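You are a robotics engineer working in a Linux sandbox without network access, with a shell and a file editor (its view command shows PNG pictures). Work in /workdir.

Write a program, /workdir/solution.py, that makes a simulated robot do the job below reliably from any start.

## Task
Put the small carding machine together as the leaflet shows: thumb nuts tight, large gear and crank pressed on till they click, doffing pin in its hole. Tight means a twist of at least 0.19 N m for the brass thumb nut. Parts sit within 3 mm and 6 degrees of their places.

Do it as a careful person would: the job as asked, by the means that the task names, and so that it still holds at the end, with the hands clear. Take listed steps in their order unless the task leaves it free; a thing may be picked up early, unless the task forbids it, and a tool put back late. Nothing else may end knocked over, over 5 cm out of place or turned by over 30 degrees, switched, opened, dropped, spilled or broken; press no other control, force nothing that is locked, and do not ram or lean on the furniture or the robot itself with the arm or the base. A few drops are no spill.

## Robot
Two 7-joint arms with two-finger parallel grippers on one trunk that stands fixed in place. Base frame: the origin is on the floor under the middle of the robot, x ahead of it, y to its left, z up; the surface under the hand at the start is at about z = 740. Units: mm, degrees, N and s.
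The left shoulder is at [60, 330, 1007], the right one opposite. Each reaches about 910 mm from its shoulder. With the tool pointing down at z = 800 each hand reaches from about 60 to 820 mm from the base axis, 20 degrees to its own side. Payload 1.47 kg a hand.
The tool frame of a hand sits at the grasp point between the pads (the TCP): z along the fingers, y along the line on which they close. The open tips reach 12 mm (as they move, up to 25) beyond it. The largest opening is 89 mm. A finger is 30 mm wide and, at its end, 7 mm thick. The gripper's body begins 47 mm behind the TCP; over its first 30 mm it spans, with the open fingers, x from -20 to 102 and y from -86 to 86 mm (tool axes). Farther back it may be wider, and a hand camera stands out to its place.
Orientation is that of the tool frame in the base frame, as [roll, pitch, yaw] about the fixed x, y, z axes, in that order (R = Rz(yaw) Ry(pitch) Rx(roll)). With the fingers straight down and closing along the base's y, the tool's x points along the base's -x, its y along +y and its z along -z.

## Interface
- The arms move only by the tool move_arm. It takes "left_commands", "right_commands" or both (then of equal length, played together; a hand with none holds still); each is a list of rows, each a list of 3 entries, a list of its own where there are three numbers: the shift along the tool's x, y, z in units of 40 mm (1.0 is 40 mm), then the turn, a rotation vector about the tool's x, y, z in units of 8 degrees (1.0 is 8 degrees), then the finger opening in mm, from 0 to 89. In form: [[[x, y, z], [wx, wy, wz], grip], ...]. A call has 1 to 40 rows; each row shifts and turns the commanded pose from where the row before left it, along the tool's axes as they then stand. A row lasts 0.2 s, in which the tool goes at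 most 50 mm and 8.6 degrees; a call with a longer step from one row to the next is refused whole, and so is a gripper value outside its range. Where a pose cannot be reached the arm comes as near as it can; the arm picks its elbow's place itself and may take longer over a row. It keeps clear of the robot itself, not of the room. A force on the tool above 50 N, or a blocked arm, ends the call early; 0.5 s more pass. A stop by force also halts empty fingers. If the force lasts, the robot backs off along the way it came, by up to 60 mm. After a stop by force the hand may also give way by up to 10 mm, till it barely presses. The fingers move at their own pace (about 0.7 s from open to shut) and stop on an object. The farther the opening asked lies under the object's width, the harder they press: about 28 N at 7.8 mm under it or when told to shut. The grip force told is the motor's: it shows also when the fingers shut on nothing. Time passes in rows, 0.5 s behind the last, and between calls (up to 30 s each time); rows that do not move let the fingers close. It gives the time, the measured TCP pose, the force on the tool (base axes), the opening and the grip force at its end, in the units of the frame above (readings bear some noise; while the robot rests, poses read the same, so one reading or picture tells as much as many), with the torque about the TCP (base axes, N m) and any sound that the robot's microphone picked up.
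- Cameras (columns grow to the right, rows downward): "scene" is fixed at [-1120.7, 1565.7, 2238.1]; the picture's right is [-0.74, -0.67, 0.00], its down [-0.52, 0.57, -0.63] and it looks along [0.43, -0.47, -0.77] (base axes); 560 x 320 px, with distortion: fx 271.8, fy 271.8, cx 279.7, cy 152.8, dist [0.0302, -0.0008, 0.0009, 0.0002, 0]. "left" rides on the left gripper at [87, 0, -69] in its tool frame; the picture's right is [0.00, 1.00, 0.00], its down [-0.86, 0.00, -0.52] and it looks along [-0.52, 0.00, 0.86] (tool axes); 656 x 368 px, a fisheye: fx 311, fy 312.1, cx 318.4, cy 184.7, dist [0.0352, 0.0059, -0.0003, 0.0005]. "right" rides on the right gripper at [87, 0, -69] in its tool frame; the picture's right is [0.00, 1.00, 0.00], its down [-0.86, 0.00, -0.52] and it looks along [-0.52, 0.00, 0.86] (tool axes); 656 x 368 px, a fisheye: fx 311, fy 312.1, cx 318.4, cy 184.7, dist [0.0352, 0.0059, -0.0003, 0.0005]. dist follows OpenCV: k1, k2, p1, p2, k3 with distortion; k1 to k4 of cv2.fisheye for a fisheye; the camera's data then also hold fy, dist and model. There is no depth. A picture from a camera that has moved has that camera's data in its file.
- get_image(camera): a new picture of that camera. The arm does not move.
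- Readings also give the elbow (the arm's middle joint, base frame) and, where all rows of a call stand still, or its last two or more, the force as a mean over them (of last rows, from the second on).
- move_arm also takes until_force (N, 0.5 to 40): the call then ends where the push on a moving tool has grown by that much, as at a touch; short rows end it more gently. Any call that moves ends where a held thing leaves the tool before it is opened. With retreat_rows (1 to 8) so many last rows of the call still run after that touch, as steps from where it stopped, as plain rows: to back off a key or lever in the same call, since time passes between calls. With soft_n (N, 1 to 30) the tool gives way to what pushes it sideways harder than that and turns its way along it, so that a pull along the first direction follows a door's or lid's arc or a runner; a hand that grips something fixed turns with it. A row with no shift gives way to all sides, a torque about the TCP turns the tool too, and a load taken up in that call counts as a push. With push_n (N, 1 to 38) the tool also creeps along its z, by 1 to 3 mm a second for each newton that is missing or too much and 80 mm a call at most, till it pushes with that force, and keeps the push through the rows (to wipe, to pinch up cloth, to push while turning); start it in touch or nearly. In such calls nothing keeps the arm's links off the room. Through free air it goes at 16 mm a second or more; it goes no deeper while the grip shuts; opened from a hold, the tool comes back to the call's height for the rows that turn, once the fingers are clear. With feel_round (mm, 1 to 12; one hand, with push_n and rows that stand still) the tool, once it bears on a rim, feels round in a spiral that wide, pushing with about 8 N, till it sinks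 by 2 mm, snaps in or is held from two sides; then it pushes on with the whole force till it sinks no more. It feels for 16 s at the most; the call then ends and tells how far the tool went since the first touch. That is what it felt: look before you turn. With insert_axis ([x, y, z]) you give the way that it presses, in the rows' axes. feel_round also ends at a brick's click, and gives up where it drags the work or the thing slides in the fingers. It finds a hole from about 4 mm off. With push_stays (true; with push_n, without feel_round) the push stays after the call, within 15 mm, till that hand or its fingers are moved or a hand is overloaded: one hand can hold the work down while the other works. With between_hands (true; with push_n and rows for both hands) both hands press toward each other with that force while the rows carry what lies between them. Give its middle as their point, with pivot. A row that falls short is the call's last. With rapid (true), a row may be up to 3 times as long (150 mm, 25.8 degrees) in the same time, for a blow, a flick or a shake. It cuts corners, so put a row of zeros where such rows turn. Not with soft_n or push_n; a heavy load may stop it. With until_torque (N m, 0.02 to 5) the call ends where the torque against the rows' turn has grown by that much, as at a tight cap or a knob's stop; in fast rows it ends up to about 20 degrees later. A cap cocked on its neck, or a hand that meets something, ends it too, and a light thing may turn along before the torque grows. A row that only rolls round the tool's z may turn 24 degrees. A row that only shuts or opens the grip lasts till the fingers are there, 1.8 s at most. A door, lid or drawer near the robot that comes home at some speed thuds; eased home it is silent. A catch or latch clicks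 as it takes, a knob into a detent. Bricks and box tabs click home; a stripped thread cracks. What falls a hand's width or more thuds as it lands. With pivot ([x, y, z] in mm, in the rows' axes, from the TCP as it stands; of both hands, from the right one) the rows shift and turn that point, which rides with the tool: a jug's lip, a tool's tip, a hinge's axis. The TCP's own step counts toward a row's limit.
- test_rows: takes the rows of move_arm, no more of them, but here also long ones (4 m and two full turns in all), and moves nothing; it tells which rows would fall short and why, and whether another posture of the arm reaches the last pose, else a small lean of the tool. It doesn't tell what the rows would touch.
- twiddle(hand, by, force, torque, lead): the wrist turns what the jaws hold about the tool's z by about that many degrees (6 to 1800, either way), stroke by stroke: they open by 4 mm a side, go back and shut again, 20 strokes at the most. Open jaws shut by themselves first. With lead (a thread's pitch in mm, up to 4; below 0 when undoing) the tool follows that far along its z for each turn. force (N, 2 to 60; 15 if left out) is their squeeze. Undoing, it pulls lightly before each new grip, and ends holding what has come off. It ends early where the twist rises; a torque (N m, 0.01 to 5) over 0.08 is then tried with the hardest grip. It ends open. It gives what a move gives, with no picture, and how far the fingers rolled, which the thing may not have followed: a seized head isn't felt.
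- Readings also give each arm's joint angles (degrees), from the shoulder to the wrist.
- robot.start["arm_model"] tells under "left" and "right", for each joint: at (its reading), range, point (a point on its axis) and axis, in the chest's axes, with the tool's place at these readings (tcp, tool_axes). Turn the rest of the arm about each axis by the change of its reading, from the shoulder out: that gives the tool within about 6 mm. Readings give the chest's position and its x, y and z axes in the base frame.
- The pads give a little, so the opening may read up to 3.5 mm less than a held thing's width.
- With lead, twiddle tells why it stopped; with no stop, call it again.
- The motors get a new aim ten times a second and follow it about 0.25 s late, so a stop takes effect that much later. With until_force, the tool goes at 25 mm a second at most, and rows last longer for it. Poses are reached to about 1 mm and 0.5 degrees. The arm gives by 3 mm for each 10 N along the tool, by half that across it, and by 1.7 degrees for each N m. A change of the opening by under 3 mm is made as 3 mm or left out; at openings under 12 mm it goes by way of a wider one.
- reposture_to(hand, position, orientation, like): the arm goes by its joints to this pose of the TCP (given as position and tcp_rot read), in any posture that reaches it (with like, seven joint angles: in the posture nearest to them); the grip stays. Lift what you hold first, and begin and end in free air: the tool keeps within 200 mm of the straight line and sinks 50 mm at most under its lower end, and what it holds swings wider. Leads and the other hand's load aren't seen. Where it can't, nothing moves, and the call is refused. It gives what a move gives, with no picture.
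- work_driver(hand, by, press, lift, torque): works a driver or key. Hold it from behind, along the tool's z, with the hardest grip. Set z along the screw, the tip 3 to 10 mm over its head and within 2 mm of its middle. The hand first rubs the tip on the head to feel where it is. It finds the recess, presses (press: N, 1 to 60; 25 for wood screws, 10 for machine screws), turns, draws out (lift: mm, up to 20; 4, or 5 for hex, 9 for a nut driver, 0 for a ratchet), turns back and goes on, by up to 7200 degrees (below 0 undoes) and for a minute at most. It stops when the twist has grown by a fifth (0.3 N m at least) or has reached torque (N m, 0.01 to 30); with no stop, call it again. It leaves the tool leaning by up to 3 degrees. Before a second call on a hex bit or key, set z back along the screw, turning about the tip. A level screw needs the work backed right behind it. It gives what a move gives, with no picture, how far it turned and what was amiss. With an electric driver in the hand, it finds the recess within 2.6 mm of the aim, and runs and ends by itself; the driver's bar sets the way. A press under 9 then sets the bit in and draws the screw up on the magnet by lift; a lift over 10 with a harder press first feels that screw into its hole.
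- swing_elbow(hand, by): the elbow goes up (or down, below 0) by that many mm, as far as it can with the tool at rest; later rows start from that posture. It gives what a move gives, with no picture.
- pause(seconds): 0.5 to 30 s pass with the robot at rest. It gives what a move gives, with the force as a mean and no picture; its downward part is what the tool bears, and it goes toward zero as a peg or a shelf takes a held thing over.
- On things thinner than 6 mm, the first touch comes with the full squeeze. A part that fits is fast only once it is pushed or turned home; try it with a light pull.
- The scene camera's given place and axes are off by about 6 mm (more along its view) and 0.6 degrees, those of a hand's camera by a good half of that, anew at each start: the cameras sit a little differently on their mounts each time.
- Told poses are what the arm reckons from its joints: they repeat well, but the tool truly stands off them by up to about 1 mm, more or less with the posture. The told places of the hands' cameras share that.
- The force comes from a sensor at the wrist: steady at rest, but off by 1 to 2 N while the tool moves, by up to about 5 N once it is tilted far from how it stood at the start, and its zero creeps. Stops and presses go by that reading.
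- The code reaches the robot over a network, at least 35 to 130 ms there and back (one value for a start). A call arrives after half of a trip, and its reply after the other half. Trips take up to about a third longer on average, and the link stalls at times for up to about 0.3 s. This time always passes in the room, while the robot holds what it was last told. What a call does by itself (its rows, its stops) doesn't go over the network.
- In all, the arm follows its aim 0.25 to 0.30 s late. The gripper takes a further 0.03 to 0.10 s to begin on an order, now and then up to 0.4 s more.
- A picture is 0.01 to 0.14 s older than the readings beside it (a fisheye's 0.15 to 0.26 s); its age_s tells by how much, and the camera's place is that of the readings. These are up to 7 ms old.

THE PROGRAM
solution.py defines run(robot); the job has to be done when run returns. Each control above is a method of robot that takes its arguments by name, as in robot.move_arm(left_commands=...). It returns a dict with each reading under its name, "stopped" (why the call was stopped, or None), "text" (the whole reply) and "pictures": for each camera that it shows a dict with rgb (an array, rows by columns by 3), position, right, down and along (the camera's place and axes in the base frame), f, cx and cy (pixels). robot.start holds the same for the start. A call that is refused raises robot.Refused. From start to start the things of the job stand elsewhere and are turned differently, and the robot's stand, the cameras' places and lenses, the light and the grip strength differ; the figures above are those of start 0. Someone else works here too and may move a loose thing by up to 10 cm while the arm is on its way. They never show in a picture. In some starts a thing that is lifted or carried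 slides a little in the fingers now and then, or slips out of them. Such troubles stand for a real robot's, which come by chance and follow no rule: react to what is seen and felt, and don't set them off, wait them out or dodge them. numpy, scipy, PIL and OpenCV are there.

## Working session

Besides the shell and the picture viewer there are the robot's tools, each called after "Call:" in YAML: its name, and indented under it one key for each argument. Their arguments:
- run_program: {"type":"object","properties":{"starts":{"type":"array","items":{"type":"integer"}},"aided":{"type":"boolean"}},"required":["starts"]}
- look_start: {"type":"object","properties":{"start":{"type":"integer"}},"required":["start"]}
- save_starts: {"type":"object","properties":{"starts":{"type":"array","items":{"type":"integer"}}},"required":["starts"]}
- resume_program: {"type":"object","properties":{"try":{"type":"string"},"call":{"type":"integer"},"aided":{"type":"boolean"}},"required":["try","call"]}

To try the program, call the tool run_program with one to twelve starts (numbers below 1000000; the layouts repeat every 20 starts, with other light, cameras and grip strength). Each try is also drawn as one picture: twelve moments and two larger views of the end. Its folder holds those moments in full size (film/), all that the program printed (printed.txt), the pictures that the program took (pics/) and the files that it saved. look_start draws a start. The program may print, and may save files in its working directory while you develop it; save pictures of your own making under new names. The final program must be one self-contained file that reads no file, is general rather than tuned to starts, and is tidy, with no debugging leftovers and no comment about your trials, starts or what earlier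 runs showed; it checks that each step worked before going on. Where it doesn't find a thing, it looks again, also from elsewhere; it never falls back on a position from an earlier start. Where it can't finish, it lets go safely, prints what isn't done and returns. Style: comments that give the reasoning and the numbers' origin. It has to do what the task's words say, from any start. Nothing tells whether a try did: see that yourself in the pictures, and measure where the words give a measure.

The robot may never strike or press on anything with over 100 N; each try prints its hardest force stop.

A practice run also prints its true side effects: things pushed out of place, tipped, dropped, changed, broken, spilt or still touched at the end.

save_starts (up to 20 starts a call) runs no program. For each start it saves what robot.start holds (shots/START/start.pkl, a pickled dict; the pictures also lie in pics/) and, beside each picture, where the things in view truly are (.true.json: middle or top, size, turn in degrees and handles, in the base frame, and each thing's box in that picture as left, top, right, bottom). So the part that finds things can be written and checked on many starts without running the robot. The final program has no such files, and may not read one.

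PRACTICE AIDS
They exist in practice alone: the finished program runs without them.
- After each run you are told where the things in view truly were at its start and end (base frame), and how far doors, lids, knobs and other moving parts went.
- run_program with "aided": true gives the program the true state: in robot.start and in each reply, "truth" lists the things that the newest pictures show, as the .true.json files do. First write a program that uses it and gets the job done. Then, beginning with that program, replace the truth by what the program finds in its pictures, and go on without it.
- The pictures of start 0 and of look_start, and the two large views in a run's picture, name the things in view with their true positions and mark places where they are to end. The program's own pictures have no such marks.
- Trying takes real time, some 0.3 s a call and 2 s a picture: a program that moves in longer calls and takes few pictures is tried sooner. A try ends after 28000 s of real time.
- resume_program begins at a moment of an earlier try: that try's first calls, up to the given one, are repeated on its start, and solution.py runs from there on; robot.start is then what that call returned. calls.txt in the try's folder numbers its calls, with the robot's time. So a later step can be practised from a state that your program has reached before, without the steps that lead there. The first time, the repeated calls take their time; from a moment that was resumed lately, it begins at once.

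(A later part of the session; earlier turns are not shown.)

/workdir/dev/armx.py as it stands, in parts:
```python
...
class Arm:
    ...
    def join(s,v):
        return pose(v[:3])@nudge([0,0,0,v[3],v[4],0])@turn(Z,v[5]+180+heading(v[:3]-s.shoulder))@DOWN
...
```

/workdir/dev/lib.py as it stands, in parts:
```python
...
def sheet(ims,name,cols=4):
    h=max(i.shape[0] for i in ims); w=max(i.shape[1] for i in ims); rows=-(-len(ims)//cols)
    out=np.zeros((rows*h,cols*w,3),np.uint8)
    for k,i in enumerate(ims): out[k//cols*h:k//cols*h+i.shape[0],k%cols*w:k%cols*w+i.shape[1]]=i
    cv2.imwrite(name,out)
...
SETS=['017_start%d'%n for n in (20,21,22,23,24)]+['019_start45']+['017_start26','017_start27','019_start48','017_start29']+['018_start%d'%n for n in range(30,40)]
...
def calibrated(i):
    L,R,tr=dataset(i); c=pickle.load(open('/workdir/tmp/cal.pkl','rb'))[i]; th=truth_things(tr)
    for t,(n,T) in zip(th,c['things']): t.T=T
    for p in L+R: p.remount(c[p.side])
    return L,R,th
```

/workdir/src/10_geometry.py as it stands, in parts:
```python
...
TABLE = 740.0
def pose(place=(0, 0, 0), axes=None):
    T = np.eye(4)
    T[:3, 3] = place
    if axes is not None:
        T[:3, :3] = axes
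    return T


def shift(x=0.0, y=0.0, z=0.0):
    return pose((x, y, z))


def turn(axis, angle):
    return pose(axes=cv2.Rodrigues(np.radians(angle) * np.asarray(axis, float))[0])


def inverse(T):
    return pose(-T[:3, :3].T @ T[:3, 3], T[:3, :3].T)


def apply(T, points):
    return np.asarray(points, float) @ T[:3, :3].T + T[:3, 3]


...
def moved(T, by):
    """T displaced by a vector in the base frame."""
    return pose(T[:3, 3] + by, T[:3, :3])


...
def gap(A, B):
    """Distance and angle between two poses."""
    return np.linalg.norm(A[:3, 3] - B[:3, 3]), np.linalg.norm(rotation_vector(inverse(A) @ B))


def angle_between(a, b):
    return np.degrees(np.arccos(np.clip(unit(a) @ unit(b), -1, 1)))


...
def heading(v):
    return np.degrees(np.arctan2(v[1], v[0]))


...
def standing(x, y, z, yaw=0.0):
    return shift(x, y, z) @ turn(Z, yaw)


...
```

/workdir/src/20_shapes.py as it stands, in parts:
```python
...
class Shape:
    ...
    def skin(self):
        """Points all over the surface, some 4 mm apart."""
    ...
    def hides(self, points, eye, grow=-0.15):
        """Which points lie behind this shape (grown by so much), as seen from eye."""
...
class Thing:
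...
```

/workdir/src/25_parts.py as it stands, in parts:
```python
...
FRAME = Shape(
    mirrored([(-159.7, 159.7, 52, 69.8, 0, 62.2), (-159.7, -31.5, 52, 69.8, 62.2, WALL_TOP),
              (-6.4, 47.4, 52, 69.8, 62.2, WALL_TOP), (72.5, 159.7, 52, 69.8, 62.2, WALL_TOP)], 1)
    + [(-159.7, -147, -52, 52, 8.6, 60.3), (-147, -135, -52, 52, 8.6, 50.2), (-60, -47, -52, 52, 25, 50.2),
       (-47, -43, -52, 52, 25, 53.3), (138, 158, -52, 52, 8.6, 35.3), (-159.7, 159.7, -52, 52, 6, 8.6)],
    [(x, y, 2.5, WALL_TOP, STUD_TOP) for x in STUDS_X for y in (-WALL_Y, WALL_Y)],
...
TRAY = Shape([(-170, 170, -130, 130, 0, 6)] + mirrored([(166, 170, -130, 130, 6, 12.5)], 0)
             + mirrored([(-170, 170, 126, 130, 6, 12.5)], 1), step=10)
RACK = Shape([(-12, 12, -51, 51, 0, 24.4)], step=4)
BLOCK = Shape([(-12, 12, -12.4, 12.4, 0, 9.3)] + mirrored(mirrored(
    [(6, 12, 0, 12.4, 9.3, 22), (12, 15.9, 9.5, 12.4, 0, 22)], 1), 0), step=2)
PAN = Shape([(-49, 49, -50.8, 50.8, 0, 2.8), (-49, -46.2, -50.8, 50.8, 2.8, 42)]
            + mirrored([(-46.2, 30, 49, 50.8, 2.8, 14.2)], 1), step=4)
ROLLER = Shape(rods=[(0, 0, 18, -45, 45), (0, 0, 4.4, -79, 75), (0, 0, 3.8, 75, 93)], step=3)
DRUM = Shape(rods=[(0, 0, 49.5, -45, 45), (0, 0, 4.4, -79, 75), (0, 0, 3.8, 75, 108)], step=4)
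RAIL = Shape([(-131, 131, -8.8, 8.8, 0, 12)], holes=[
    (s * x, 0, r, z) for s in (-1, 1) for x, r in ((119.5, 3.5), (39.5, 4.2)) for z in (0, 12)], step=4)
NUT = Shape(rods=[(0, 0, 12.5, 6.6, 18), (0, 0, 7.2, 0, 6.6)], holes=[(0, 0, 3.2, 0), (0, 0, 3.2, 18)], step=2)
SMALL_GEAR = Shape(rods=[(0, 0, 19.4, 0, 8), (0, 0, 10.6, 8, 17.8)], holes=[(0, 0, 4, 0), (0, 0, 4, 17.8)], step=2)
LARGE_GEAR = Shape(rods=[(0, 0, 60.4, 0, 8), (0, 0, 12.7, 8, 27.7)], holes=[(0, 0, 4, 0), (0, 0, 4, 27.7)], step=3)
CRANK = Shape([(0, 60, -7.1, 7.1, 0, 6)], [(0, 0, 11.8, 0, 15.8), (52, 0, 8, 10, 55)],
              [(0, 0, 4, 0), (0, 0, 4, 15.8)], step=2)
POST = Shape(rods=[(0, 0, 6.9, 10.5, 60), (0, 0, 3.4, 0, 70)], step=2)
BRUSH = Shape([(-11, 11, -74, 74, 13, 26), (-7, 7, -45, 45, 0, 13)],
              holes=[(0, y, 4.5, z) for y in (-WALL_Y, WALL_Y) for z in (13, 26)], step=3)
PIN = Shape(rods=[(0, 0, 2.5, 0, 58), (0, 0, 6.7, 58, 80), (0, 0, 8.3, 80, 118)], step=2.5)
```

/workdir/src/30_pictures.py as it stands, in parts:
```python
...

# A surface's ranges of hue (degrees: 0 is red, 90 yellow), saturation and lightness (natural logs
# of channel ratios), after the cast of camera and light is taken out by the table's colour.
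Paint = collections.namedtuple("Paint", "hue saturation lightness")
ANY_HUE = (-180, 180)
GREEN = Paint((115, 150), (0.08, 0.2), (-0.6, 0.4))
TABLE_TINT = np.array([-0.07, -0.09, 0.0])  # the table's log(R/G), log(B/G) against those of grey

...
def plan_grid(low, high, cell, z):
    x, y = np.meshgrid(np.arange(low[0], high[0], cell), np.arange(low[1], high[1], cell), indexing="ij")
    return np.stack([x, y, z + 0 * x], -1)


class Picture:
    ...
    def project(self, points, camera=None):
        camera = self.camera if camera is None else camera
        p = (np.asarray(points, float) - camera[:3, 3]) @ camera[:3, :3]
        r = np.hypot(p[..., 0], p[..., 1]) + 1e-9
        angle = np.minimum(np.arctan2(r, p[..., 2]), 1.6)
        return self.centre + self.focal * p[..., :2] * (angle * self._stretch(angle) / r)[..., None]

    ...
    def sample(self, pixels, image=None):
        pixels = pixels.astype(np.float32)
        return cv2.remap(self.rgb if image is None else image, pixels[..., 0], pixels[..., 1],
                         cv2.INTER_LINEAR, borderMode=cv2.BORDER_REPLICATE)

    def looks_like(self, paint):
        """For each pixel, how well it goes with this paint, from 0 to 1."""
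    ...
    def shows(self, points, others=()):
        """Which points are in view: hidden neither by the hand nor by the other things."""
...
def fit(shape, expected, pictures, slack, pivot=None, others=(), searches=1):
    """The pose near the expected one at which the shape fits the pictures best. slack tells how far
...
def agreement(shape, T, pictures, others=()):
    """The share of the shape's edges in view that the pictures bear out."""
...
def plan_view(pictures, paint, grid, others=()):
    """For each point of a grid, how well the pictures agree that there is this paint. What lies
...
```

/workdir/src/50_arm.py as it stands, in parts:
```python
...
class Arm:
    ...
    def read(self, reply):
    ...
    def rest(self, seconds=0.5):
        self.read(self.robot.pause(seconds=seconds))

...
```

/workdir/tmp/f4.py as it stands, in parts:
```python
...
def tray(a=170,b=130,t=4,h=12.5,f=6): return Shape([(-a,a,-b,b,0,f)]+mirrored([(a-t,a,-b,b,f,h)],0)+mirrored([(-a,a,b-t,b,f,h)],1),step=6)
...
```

View /workdir/tmp/a.png

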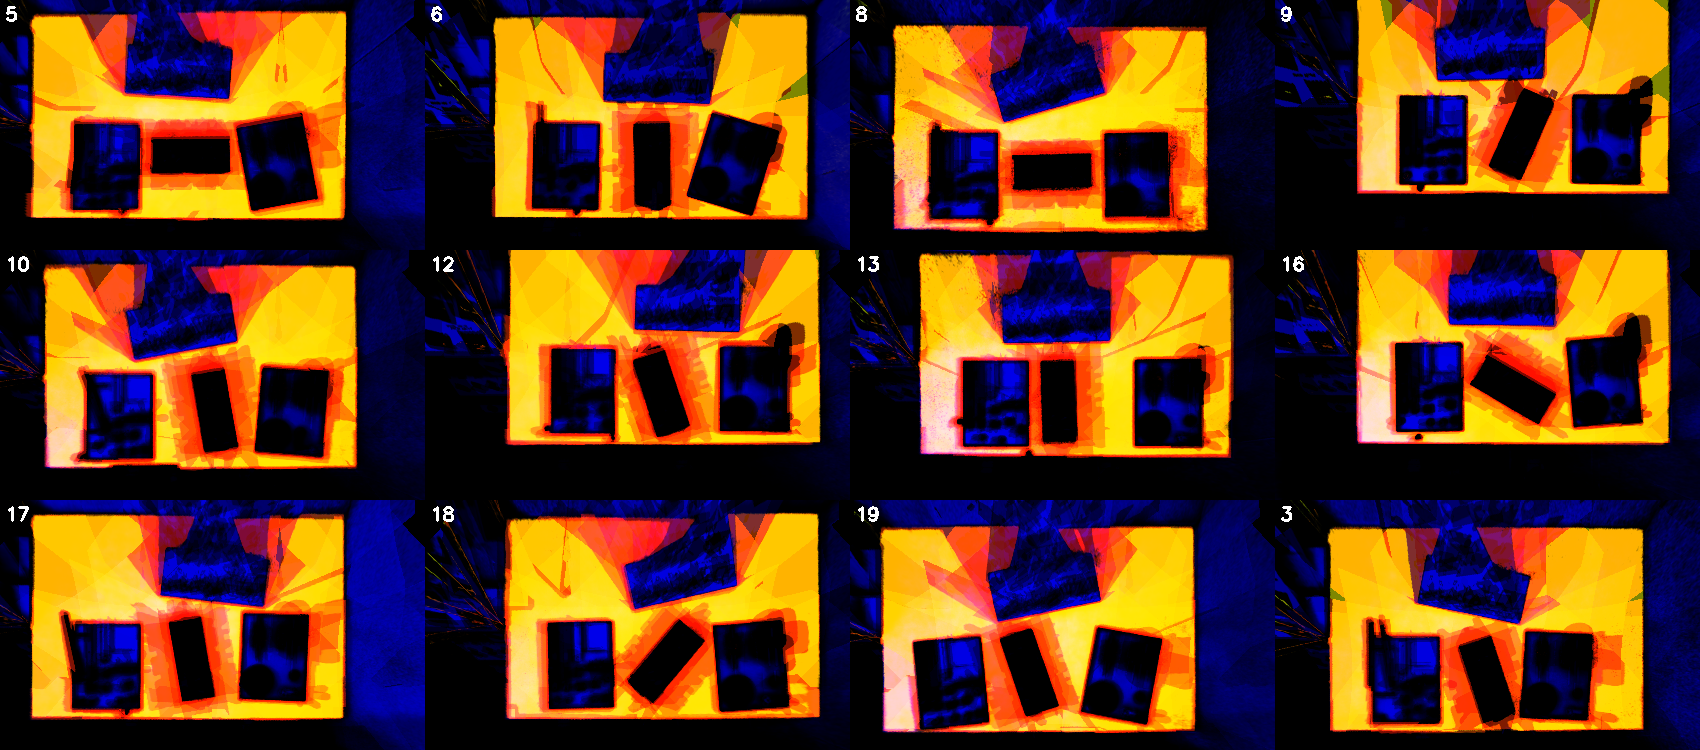

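```bash
cd /workdir && python3 - <<'E'
s=open('src/30_pictures.py').read()
s=s.replace('''Paint = collections.namedtuple("Paint", "hue saturation lightness")
ANY_HUE = (-180, 180)
GREEN = Paint((115, 150), (0.08, 0.2), (-0.6, 0.4))
''','').replace('''
# A surface's ranges of hue (degrees: 0 is red, 90 yellow), saturation and lightness (natural logs
# of channel ratios), after the cast of camera and light is taken out by the table's colour.
''','')
open('src/30_pictures.py','w').write(s)
E
cat > src/27_kinds.py <<'E'
# A surface's ranges of hue (degrees: 0 is red, 90 yellow), saturation and lightness (natural logs
# of channel ratios), after the cast of camera and light is taken out by the table's colour.
Paint = collections.namedtuple("Paint", "hue saturation lightness")
ANY_HUE = (-180, 180)
GREEN = Paint((115, 150), (0.08, 0.2), (-0.6, 0.4))
BRONZE = Paint((45, 63), (0.4, 1.7), (-1.3, 0.4))
BRASS = Paint((69, 95), (0.25, 1.5), (-0.9, 1))
WOOD = Paint((50, 65), (0.25, 0.9), (-0.9, 0.5))
BROWN = Paint((30, 46), (0.18, 0.55), (-1.2, 0.1))
ORANGE = Paint((38, 62), (0.7, 2.2), (-1.3, 0.4))
RUST = Paint((29, 39), (0.4, 0.85), (-0.9, 0.2))
RED = Paint((10, 26), (0.45, 1.3), (-1.3, 0.3))
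WHITE = Paint(ANY_HUE, (0, 0.1), (0.3, 2))
SLATE = Paint(ANY_HUE, (0, 0.08), (-1, -0.27))
BLACK = Paint(ANY_HUE, (0, 0.4), (-2.5, -0.8))


class Kind:
    """A kind of thing: its shape, the paint it is sought by and the part of it that bears this paint,
    the ways it can lie (the usual one first), and the turn about its z after which it looks the same
    (0 if it is round)."""

    def __init__(self, name, shape, paint=None, rests=(), period=360, painted=None):
        self.name, self.shape, self.paint, self.period = name, shape, paint, period
        self.painted = painted or shape
        self.rests = [moved(R, -Z * apply(R, shape.skin)[:, 2].min()) for R in rests or [np.eye(4)]]
        self.twins = [turn(Z, angle) for angle in range(0, 360, period or 15)]

    def deviation(self, A, B):
        """Distance and angle between two poses, leaving out turns that change nothing."""
        distance = np.linalg.norm(apply(A, self.shape.middle) - apply(B, self.shape.middle))
        return distance, min(gap(A @ S, B)[1] for S in self.twins) if self.period else angle_between(A[:3, 2], B[:3, 2])


def tipped(*angles):
    return [turn(X, angle) for angle in angles]


KINDS = {kind.name: kind for kind in [
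    Kind("tray", TRAY, period=180),
    Kind("frame", FRAME),
    Kind("drum", DRUM, RUST, tipped(90), 0, Shape(rods=DRUM.rods[:1])),
    Kind("large gear", LARGE_GEAR, ORANGE, tipped(0, 155), 0),
    Kind("small gear", SMALL_GEAR, ORANGE, tipped(0, 180, 132, 25), 0),
    Kind("roller", ROLLER, SLATE, tipped(90), 0, Shape(rods=ROLLER.rods[:1])),
    Kind("crank", CRANK, WOOD, tipped(0, 90, -90), painted=Shape(rods=CRANK.rods[1:])),
    Kind("pan", PAN, WHITE),
    Kind("brush", BRUSH, WHITE, tipped(0, 180, 90), 180),
    Kind("rail", RAIL, BROWN, tipped(0, 90), 180),
    Kind("pin", PIN, RED, tipped(0, 90), 0, Shape(rods=PIN.rods[1:])),
    Kind("post", POST, BLACK, tipped(0, 90), 0, Shape(rods=POST.rods[:1])),
    Kind("rack", RACK, WOOD, period=180),
    Kind("nut", NUT, BRASS, tipped(0, 25, 50, 180), 0),
    Kind("block", BLOCK, BRONZE, tipped(0, 90, 180) + [turn(Y, 90)], 180)]}
E
cat > src/35_search.py <<'E'
# ----------------------------------------------------------------------------
# Searching for things: their paint in a plan view gives guesses, their edges decide.
# ----------------------------------------------------------------------------

LYING_Z = TABLE + 7  # things lie on the table, on a tray's floor (6 up) or on its rim or chocks (13 up)


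def bare_table(pictures, grid):
    """From 0 to 1, whether some picture shows the table's green at each point of the grid."""
    total = sum(p.shows(grid.reshape(-1, 3)).reshape(grid.shape[:2]) * p.sample(p.project(grid), p.looks_like(GREEN))
                for p in pictures)
    return np.minimum(total, 1)


def stencil(shape, T, cell):
    """Weights for a plan view, about the shape's middle: plus on its outline from above, minus on a band round it."""
    half = int((shape.radius + 12) / cell) + 1
    grid = plan_grid((-half * cell,) * 2, ((half + 0.5) * cell,) * 2, cell, -500) + apply(T, shape.middle)
    covered = shape.hides(apply(inverse(T), grid.reshape(-1, 3)), apply(inverse(T), 1e6 * Z)).reshape(grid.shape[:2])
    away = cv2.distanceTransform(np.uint8(~covered), cv2.DIST_L2, 3) * cell
    band = (away > 3) & (away < 8 + cell)
    return np.float32(covered / covered.sum() - band / band.sum())


def guesses(kind, rest, plan, low, high, count):
    """The likeliest poses of a thing that lies in this way, between the corners low and high, each
    with its score. plan gives the plan view on a grid."""
    cell = np.clip(kind.painted.radius / 25, 2, 5)
    middle = apply(rest, kind.painted.middle)
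    grid = plan_grid(low, high, cell, (LYING_Z if kind.paint else TABLE) + middle[2] * bool(kind.paint))
    view, weights = np.float32(plan(grid)), stencil(kind.painted, rest, cell)
    around = (kind.period or 1) if abs(rest[2, 2]) > 0.99 else 360
    found = []
    # Steps of yaw that move the thing's ends by 8 mm leave less than the edge fit can make up.
    for yaw in np.linspace(0, around, int(np.radians(around) * kind.shape.radius / 8) + 1, endpoint=False):
        spin = cv2.getRotationMatrix2D((len(weights) // 2,) * 2, yaw, 1)
        score = cv2.filter2D(view, -1, cv2.warpAffine(weights, spin, weights.shape), borderType=cv2.BORDER_CONSTANT)
        peaks = np.argwhere((score == cv2.dilate(score, np.ones((9, 9)))) & (score > max(0.05, 0.4 * score.max())))
        for i, j in peaks[np.argsort(-score[tuple(peaks.T)])[:count]]:
            T = standing(*grid[i, j, :2], LYING_Z if kind.paint else TABLE, yaw) @ shift(*-middle[:2]) @ rest
            found.append((score[i, j], T))
    return sorted(found, key=lambda guess: -guess[0])


def paint_share(kind, T, pictures, others=()):
    """How much of what the thing would show of its painted part has that paint."""
    found = [np.zeros(1)]
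    for picture in pictures:
        points = apply(T, kind.painted.skin[::1 + len(kind.painted.skin) // 300])
        points = points[picture.shows(points, [Thing("", kind.shape, T), *others])]
        if len(points):
            found.append(picture.sample(picture.project(points)[None], picture.looks_like(kind.paint))[0])
    return np.concatenate(found).mean()
E
cat > tmp/g.py <<'E'
exec(open('dev/lib.py').read())
import time
NAME=dict(packing='brush',gear='small gear',ltray='tray',rtray='tray')
for i in map(int,sys.argv[1:]):
    L,R,th=calibrated(i); n=5 if SETS[i]>'018' else 4; out=[]; t0=time.time()
    for t in th:
        k=KINDS[NAME.get(t.name,t.name)]; left=t.middle[1]>th[0].T[1,3]; tray=th[-2] if left else th[-1]
        P=(L if left else R)[-4:]
        if k.paint: lo,hi=tray.T[:2,3]-250,tray.T[:2,3]+250; plan=lambda g: plan_view(P,k.paint,g)
        else: lo,hi=(200,-750),(900,750); plan=lambda g: 1-bare_table(L[:n]+R[:n],g)
        G=guesses(k,k.rests[0],plan,lo,hi,6)
        ok=[(r,s) for r,(s,T) in enumerate(G) if k.deviation(T,t.T)[0]<(12 if k.name!='post' else 16) and (k.deviation(T,t.T)[1]<np.degrees(9/k.shape.radius)+2 or t.tilt>10)]
        out.append(f'{t.name[:4]}:'+(f'{ok[0][0]}/{ok[0][1]:.2f}' if ok else 'MISS'))
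    print(i,' '.join(out),round(time.time()-t0))
E
(python3 tmp/g.py 0 1 2 3 4 5 6 7 8 9 > tmp/o1 & python3 tmp/g.py 10 11 12 13 14 15 16 17 18 19 > tmp/o2; wait; cat tmp/o1 tmp/o2) 2>&1 | sed 's/0\./\./g'
```

```text
Traceback (most recent call last):
  File "/workdir/tmp/g.py", line 12, in <module>
    ok=[(r,s) for r,(s,T) in enumerate(G) if k.deviation(T,t.T)[0]<(12 if k.name!='post' else 16) and (k.deviation(T,t.T)[1]<np.degrees(9/k.shape.radius)+2 or t.tilt>10)]
                                                                                                                                                               ^^^^^^
AttributeError: 'Thing' object has no attribute 'tilt'
Traceback (most recent call last):
  File "/workdir/tmp/g.py", line 12, in <module>
    ok=[(r,s) for r,(s,T) in enumerate(G) if k.deviation(T,t.T)[0]<(12 if k.name!='post' else 16) and (k.deviation(T,t.T)[1]<np.degrees(9/k.shape.radius)+2 or t.tilt>10)]
                                                                                                                                                               ^^^^^^
AttributeError: 'Thing' object has no attribute 'tilt'
```

```bash
cd /workdir && sed -i "s/or t.tilt>10/or getattr(t,'tilt',0)>10/" tmp/g.py && cat > dev/par.sh <<'E'
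#!/bin/bash
# par.sh script : runs it on the 20 layouts, two at a time
export OMP_NUM_THREADS=1 OPENBLAS_NUM_THREADS=1
python3 $1 0 1 2 3 4 5 6 7 8 9 > tmp/o1 2>&1 & python3 $1 10 11 12 13 14 15 16 17 18 19 > tmp/o2 2>&1; wait; cat tmp/o1 tmp/o2
E
chmod +x dev/par.sh; dev/par.sh tmp/g.py | sed 's/0\./\./g'
```

```text
0 fram:25/.68 bloc:4/.66 bloc:6/.65 bloc:9/.63 bloc:2/.66 pan:3/.49 roll:9/.39 drum:MISS rail:1/.45 post:0/.62 rail:0/.54 post:1/.50 gear:0/.59 pack:3/.40 pin:0/.62 nut:1/.71 ltra:57/.51 rtra:77/.49 6
1 fram:2/.76 bloc:3/.57 bloc:8/.53 bloc:2/.58 bloc:9/.52 pan:4/.50 roll:2/.41 drum:71/.31 rail:1/.49 post:0/.63 rail:0/.53 post:1/.44 gear:0/.57 pack:0/.39 pin:0/.62 nut:0/.67 ltra:MISS rtra:143/.46 6
2 fram:3/.77 bloc:2/.63 bloc:23/.46 bloc:8/.57 bloc:6/.57 pan:3/.48 roll:0/.31 drum:MISS rail:2/.40 post:0/.64 rail:0/.43 post:1/.54 gear:0/.60 pack:0/.40 pin:0/.62 nut:0/.68 ltra:MISS rtra:69/.49 6
3 fram:53/.61 bloc:4/.59 bloc:43/.38 bloc:2/.59 bloc:12/.52 pan:2/.50 roll:18/.22 drum:MISS rail:0/.59 post:0/.61 rail:1/.46 post:1/.56 gear:0/.61 pack:2/.29 pin:0/.62 nut:1/.62 ltra:MISS rtra:MISS 6
4 fram:6/.68 bloc:12/.57 bloc:0/.67 bloc:8/.61 bloc:6/.62 pan:4/.48 roll:22/.23 drum:MISS rail:3/.35 post:0/.64 rail:1/.45 post:1/.45 gear:0/.65 pack:0/.42 pin:0/.62 nut:1/.65 ltra:73/.52 rtra:MISS 6
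5 fram:5/.68 bloc:28/.54 bloc:4/.66 bloc:8/.64 bloc:6/.65 pan:2/.55 roll:17/.43 drum:MISS rail:1/.41 post:0/.63 rail:0/.55 post:1/.46 gear:0/.61 pack:0/.45 pin:0/.68 nut:1/.72 ltra:MISS rtra:41/.55 7
6 fram:1/.60 bloc:11/.59 bloc:5/.60 bloc:1/.65 bloc:7/.60 pan:4/.49 roll:10/.39 drum:23/.21 rail:1/.44 post:0/.63 rail:0/.46 post:1/.43 gear:0/.64 pack:0/.40 pin:0/.62 nut:3/.68 ltra:161/.47 rtra:MISS 6
7 fram:32/.66 bloc:9/.61 bloc:1/.67 bloc:7/.62 bloc:33/.50 pan:3/.51 roll:12/.31 drum:MISS rail:1/.50 post:0/.62 rail:0/.57 post:1/.47 gear:0/.61 pack:MISS pin:0/.63 nut:1/.70 ltra:76/.50 rtra:94/.48 6
8 fram:0/.64 bloc:1/.67 bloc:8/.62 bloc:7/.62 bloc:6/.63 pan:3/.53 roll:10/.41 drum:53/.33 rail:2/.37 post:0/.65 rail:0/.50 post:1/.54 gear:0/.70 pack:0/.45 pin:0/.67 nut:0/.66 ltra:MISS rtra:141/.49 7
9 fram:1/.62 bloc:6/.62 bloc:0/.66 bloc:7/.61 bloc:11/.60 pan:2/.42 roll:12/.30 drum:MISS rail:0/.48 post:0/.64 rail:1/.48 post:1/.51 gear:0/.70 pack:7/.39 pin:0/.62 nut:0/.66 ltra:MISS rtra:MISS 6
10 fram:1/.69 bloc:1/.67 bloc:10/.59 bloc:13/.58 bloc:3/.66 pan:2/.56 roll:1/.44 drum:7/.37 rail:0/.45 post:0/.61 rail:5/.27 post:1/.47 gear:0/.57 pack:5/.44 pin:0/.66 nut:1/.65 ltra:MISS rtra:141/.48 7
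11 fram:1/.75 bloc:1/.69 bloc:10/.58 bloc:9/.59 bloc:4/.65 pan:2/.56 roll:1/.46 drum:35/.34 rail:1/.39 post:0/.64 rail:0/.56 post:2/.44 gear:0/.72 pack:2/.37 pin:0/.67 nut:0/.68 ltra:122/.48 rtra:100/.50 7
12 fram:0/.71 bloc:4/.67 bloc:1/.69 bloc:11/.63 bloc:10/.63 pan:2/.55 roll:0/.39 drum:1/.38 rail:1/.48 post:0/.65 rail:0/.55 post:1/.52 gear:0/.64 pack:0/.48 pin:0/.66 nut:0/.67 ltra:99/.51 rtra:MISS 7
13 fram:1/.78 bloc:1/.68 bloc:10/.58 bloc:7/.60 bloc:22/.51 pan:2/.56 roll:1/.35 drum:1/.38 rail:1/.46 post:0/.62 rail:0/.54 post:1/.47 gear:0/.67 pack:2/.48 pin:0/.66 nut:0/.69 ltra:111/.47 rtra:MISS 7
14 fram:13/.73 bloc:26/.50 bloc:21/.54 bloc:4/.67 bloc:2/.69 pan:2/.57 roll:1/.39 drum:17/.36 rail:1/.51 post:0/.60 rail:0/.58 post:1/.41 gear:0/.66 pack:0/.50 pin:0/.67 nut:1/.68 ltra:112/.48 rtra:MISS 7
15 fram:7/.69 bloc:4/.59 bloc:7/.58 bloc:2/.60 bloc:10/.56 pan:2/.57 roll:0/.37 drum:7/.37 rail:1/.49 post:0/.63 rail:0/.56 post:1/.47 gear:0/.66 pack:0/.45 pin:0/.66 nut:1/.66 ltra:MISS rtra:MISS 7
16 fram:0/.73 bloc:3/.65 bloc:0/.68 bloc:13/.59 bloc:9/.62 pan:2/.51 roll:6/.27 drum:1/.37 rail:1/.44 post:0/.65 rail:0/.50 post:1/.49 gear:0/.65 pack:2/.44 pin:0/.66 nut:1/.48 ltra:132/.50 rtra:148/.49 7
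17 fram:0/.78 bloc:1/.66 bloc:21/.52 bloc:5/.62 bloc:11/.56 pan:2/.57 roll:0/.49 drum:1/.38 rail:1/.43 post:0/.68 rail:0/.55 post:1/.44 gear:0/.61 pack:0/.42 pin:0/.65 nut:0/.68 ltra:MISS rtra:MISS 7
18 fram:1/.76 bloc:1/.70 bloc:6/.63 bloc:9/.61 bloc:8/.62 pan:2/.56 roll:10/.35 drum:5/.37 rail:1/.41 post:0/.63 rail:0/.47 post:1/.45 gear:0/.64 pack:0/.47 pin:0/.67 nut:0/.60 ltra:64/.53 rtra:MISS 7
19 fram:0/.75 bloc:9/.60 bloc:6/.61 bloc:12/.58 bloc:1/.63 pan:5/.57 roll:1/.45 drum:3/.37 rail:2/.38 post:0/.67 rail:0/.47 post:1/.41 gear:0/.62 pack:0/.47 pin:0/.66 nut:1/.45 ltra:MISS rtra:92/.53 7
```

```bash
cd /workdir && sed -i 's/BORDER_CONSTANT/BORDER_REPLICATE/' src/35_search.py && cat >> src/35_search.py <<'E'


def worth(kind, T, pictures, others):
    """How well the pictures bear out this pose."""
    edges = agreement(kind.shape, T, pictures, others)
    return edges * (0.5 + 0.5 * paint_share(kind, T, pictures, others)) if kind.paint else edges


def candidates(kind, rests, pictures, low, high, others, count):
    """Poses fitted from the best guesses, with their worth, the best first."""
    def plan(grid):
        return plan_view(pictures, kind.paint, grid, others) if kind.paint else 1 - bare_table(pictures, grid)

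    lean = np.degrees(6 / kind.shape.radius)
    slack = np.array([4, 4, 4, lean, lean, lean] if kind.paint else [5, 5, 0, 0, 0, lean])
    found = []
    for rest in rests:
        tried = []
        for score, T in guesses(kind, rest, plan, low, high, count):
            if len(tried) < count and not any(np.less(kind.deviation(T, U), (10, 2.2 * lean)).all() for U in tried):
                tried.append(T)
                T = fit(kind.shape, T, pictures, slack, others=others)
                found.append((worth(kind, T, pictures, others), T, score))
    return sorted(found, key=lambda candidate: -candidate[0])
E
cat > tmp/g.py <<'E'
exec(open('dev/lib.py').read())
import time
NAME=dict(packing='brush',gear='small gear',ltray='tray',rtray='tray')
for i in map(int,sys.argv[1:]):
    L,R,th=calibrated(i); n=5 if SETS[i]>'018' else 4; out=[]; t0=time.time()
    for name,count in (('frame',4),('tray',4),('drum',12),('roller',8),('crank',12),('large gear',2)):
        k=KINDS[name]; tray=th[-1]; P=R
        if k.paint: lo,hi=tray.T[:2,3]-250,tray.T[:2,3]+250
        else: lo,hi=(200,-750),(900,750); P=L[:n]+R[:n]
        C=candidates(k,k.rests[:1],P,lo,hi,[th[0],th[-1]] if k.paint else [],count)
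        ts=[t for t in th if NAME.get(t.name,t.name)==name]
        ok=lambda T: any(np.less(k.deviation(T,t.T),(5,4)).all() for t in ts)
        if not ts: ok=lambda T: np.less(k.deviation(T,C[0][1]),(5,4)).all()
        out.append(f'{name[:4]}:'+','.join(f'{w:.2f}'+('*' if ok(T) else '') for w,T,s in C[:1]+[c for c in C[1:] if ok(c[1])!=ok(C[0][1])][:1]))
    print(i,' '.join(out),round(time.time()-t0))
E
dev/par.sh tmp/g.py | sed 's/0\./\./g'
```

```text
0 fram:.63*,.40 tray:.42 drum:.41,.41* roll:.43*,.41 cran:.64*,.39 larg:.71* 11
1 fram:.68*,.42 tray:.43 drum:.41*,.40 roll:.40*,.37 cran:.53*,.36 larg:.61* 10
2 fram:.76*,.45 tray:.44 drum:.47*,.45 roll:.44*,.40 cran:.64*,.39 larg:.67* 10
3 fram:.65*,.47 tray:.39 drum:.49*,.46 roll:.43*,.41 cran:.66*,.44 larg:.68* 10
4 fram:.76*,.46 tray:.40 drum:.47*,.44 roll:.42*,.41 cran:.62*,.41 larg:.66* 9
5 fram:.60*,.35 tray:.44 drum:.46*,.43 roll:.46*,.40 cran:.28*,.24 larg:.67*,.23 11
6 fram:.65*,.46 tray:.38 drum:.41*,.41 roll:.47*,.44 cran:.53*,.34 larg:.24*,.14 9
7 fram:.73*,.42 tray:.44 drum:.47*,.43 roll:.44*,.42 cran:.67*,.38 larg:.66*,.26 9
8 fram:.68*,.45 tray:.46 drum:.50*,.46 roll:.46*,.44 cran:.63*,.36 larg:.67* 10
9 fram:.67*,.48 tray:.44 drum:.42*,.39 roll:.39*,.37 cran:.56*,.37 larg:.61* 9
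10 fram:.70*,.42 tray:.46 drum:.43*,.40 roll:.44*,.41 cran:.45*,.44 larg:.65* 12
11 fram:.66*,.39 tray:.43 drum:.46*,.44 roll:.44*,.41 cran:.61*,.36 larg:.65* 11
12 fram:.72*,.39 tray:.47 drum:.45*,.43 roll:.45*,.43 cran:.27*,.25 larg:.67* 10
13 fram:.63*,.39 tray:.49 drum:.48*,.46 roll:.43*,.40 cran:.64*,.41 larg:.68* 10
14 fram:.66*,.39 tray:.41 drum:.45*,.42 roll:.41*,.39 cran:.60*,.35 larg:.64*,.24 10
15 fram:.71*,.45 tray:.41 drum:.46*,.43 roll:.45*,.41 cran:.61*,.38 larg:.59*,.23 11
16 fram:.71*,.42 tray:.49 drum:.28 roll:.43*,.41 cran:.25*,.24 larg:.70* 10
17 fram:.70*,.41 tray:.42 drum:.47*,.43 roll:.44*,.43 cran:.57*,.35 larg:.60*,.21 10
18 fram:.71*,.41 tray:.46 drum:.49*,.45 roll:.45*,.44 cran:.63*,.38 larg:.67* 10
19 fram:.73*,.42 tray:.44 drum:.49*,.47 roll:.45*,.43 cran:.60*,.37 larg:.64*,.20 10
```

```bash
cd /workdir && python3 - <<'E'
exec(open('dev/lib.py').read())
L,R,th=calibrated(12); P=L[:5]+R[:5]; k=KINDS['tray']
G=guesses(k,k.rests[0],lambda g:1-bare_table(P,g),(200,-750),(900,750),4)
for s,T in G[:5]: print(round(s,2),T[:3,3],heading(T[:3,0]))
for t in th[-2:]: print(t.T[:3,3],heading(t.T[:3,0]))
g=plan_grid((200,-750),(900,750),5,740); v=1-bare_table(P,g); w=stencil(TRAY,np.eye(4),5); print(w.shape,(w>0).sum(),(w<0).sum(),68*52)
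print(v[70,110:150])
E
```

```text
0.58 [ 545. -490.  740.] 88.94117647058823
0.57 [ 545. -450.  740.] 86.82352941176471
0.56 [ 540. -475.  740.] 84.70588235294117
0.56 [ 545. -490.  740.] 91.05882352941177
0.56 [ 540. -445.  740.] 91.05882352941177
[578.13 214.21 740.  ] -0.11212287154017474
[ 592.81 -462.33  740.  ] -0.6851607010320818
(93, 93) 3417 484 3536
[0.   0.   0.   0.   0.72 1.   1.   1.   1.   1.   1.   1.   1.   1.   1.   1.   1.   1.   1.   1.   1.   1.   1.   1.   1.   1.   1.   1.   1.   1.   1.   1.   1.   0.71 0.   0.   0.   0.   0.
 0.  ]
```

```bash
cd /workdir && python3 - <<'E'
exec(open('dev/lib.py').read())
L,R,th=calibrated(12); P=L[:5]+R[:5]
g=plan_grid((200,-750),(900,750),5,740); v=np.float32(1-bare_table(P,g)); w=stencil(TRAY,np.eye(4),5)
s=cv2.filter2D(v,-1,w,borderType=cv2.BORDER_REPLICATE)
u8=lambda a:cv2.cvtColor((np.clip(a,0,1)*255).astype(np.uint8),8)
sheet([cv2.resize(u8(a),None,fx=2,fy=2) for a in (v,s,.5+w*2000)],'tmp/a.png',3)
E
```

```text
(no output)
```

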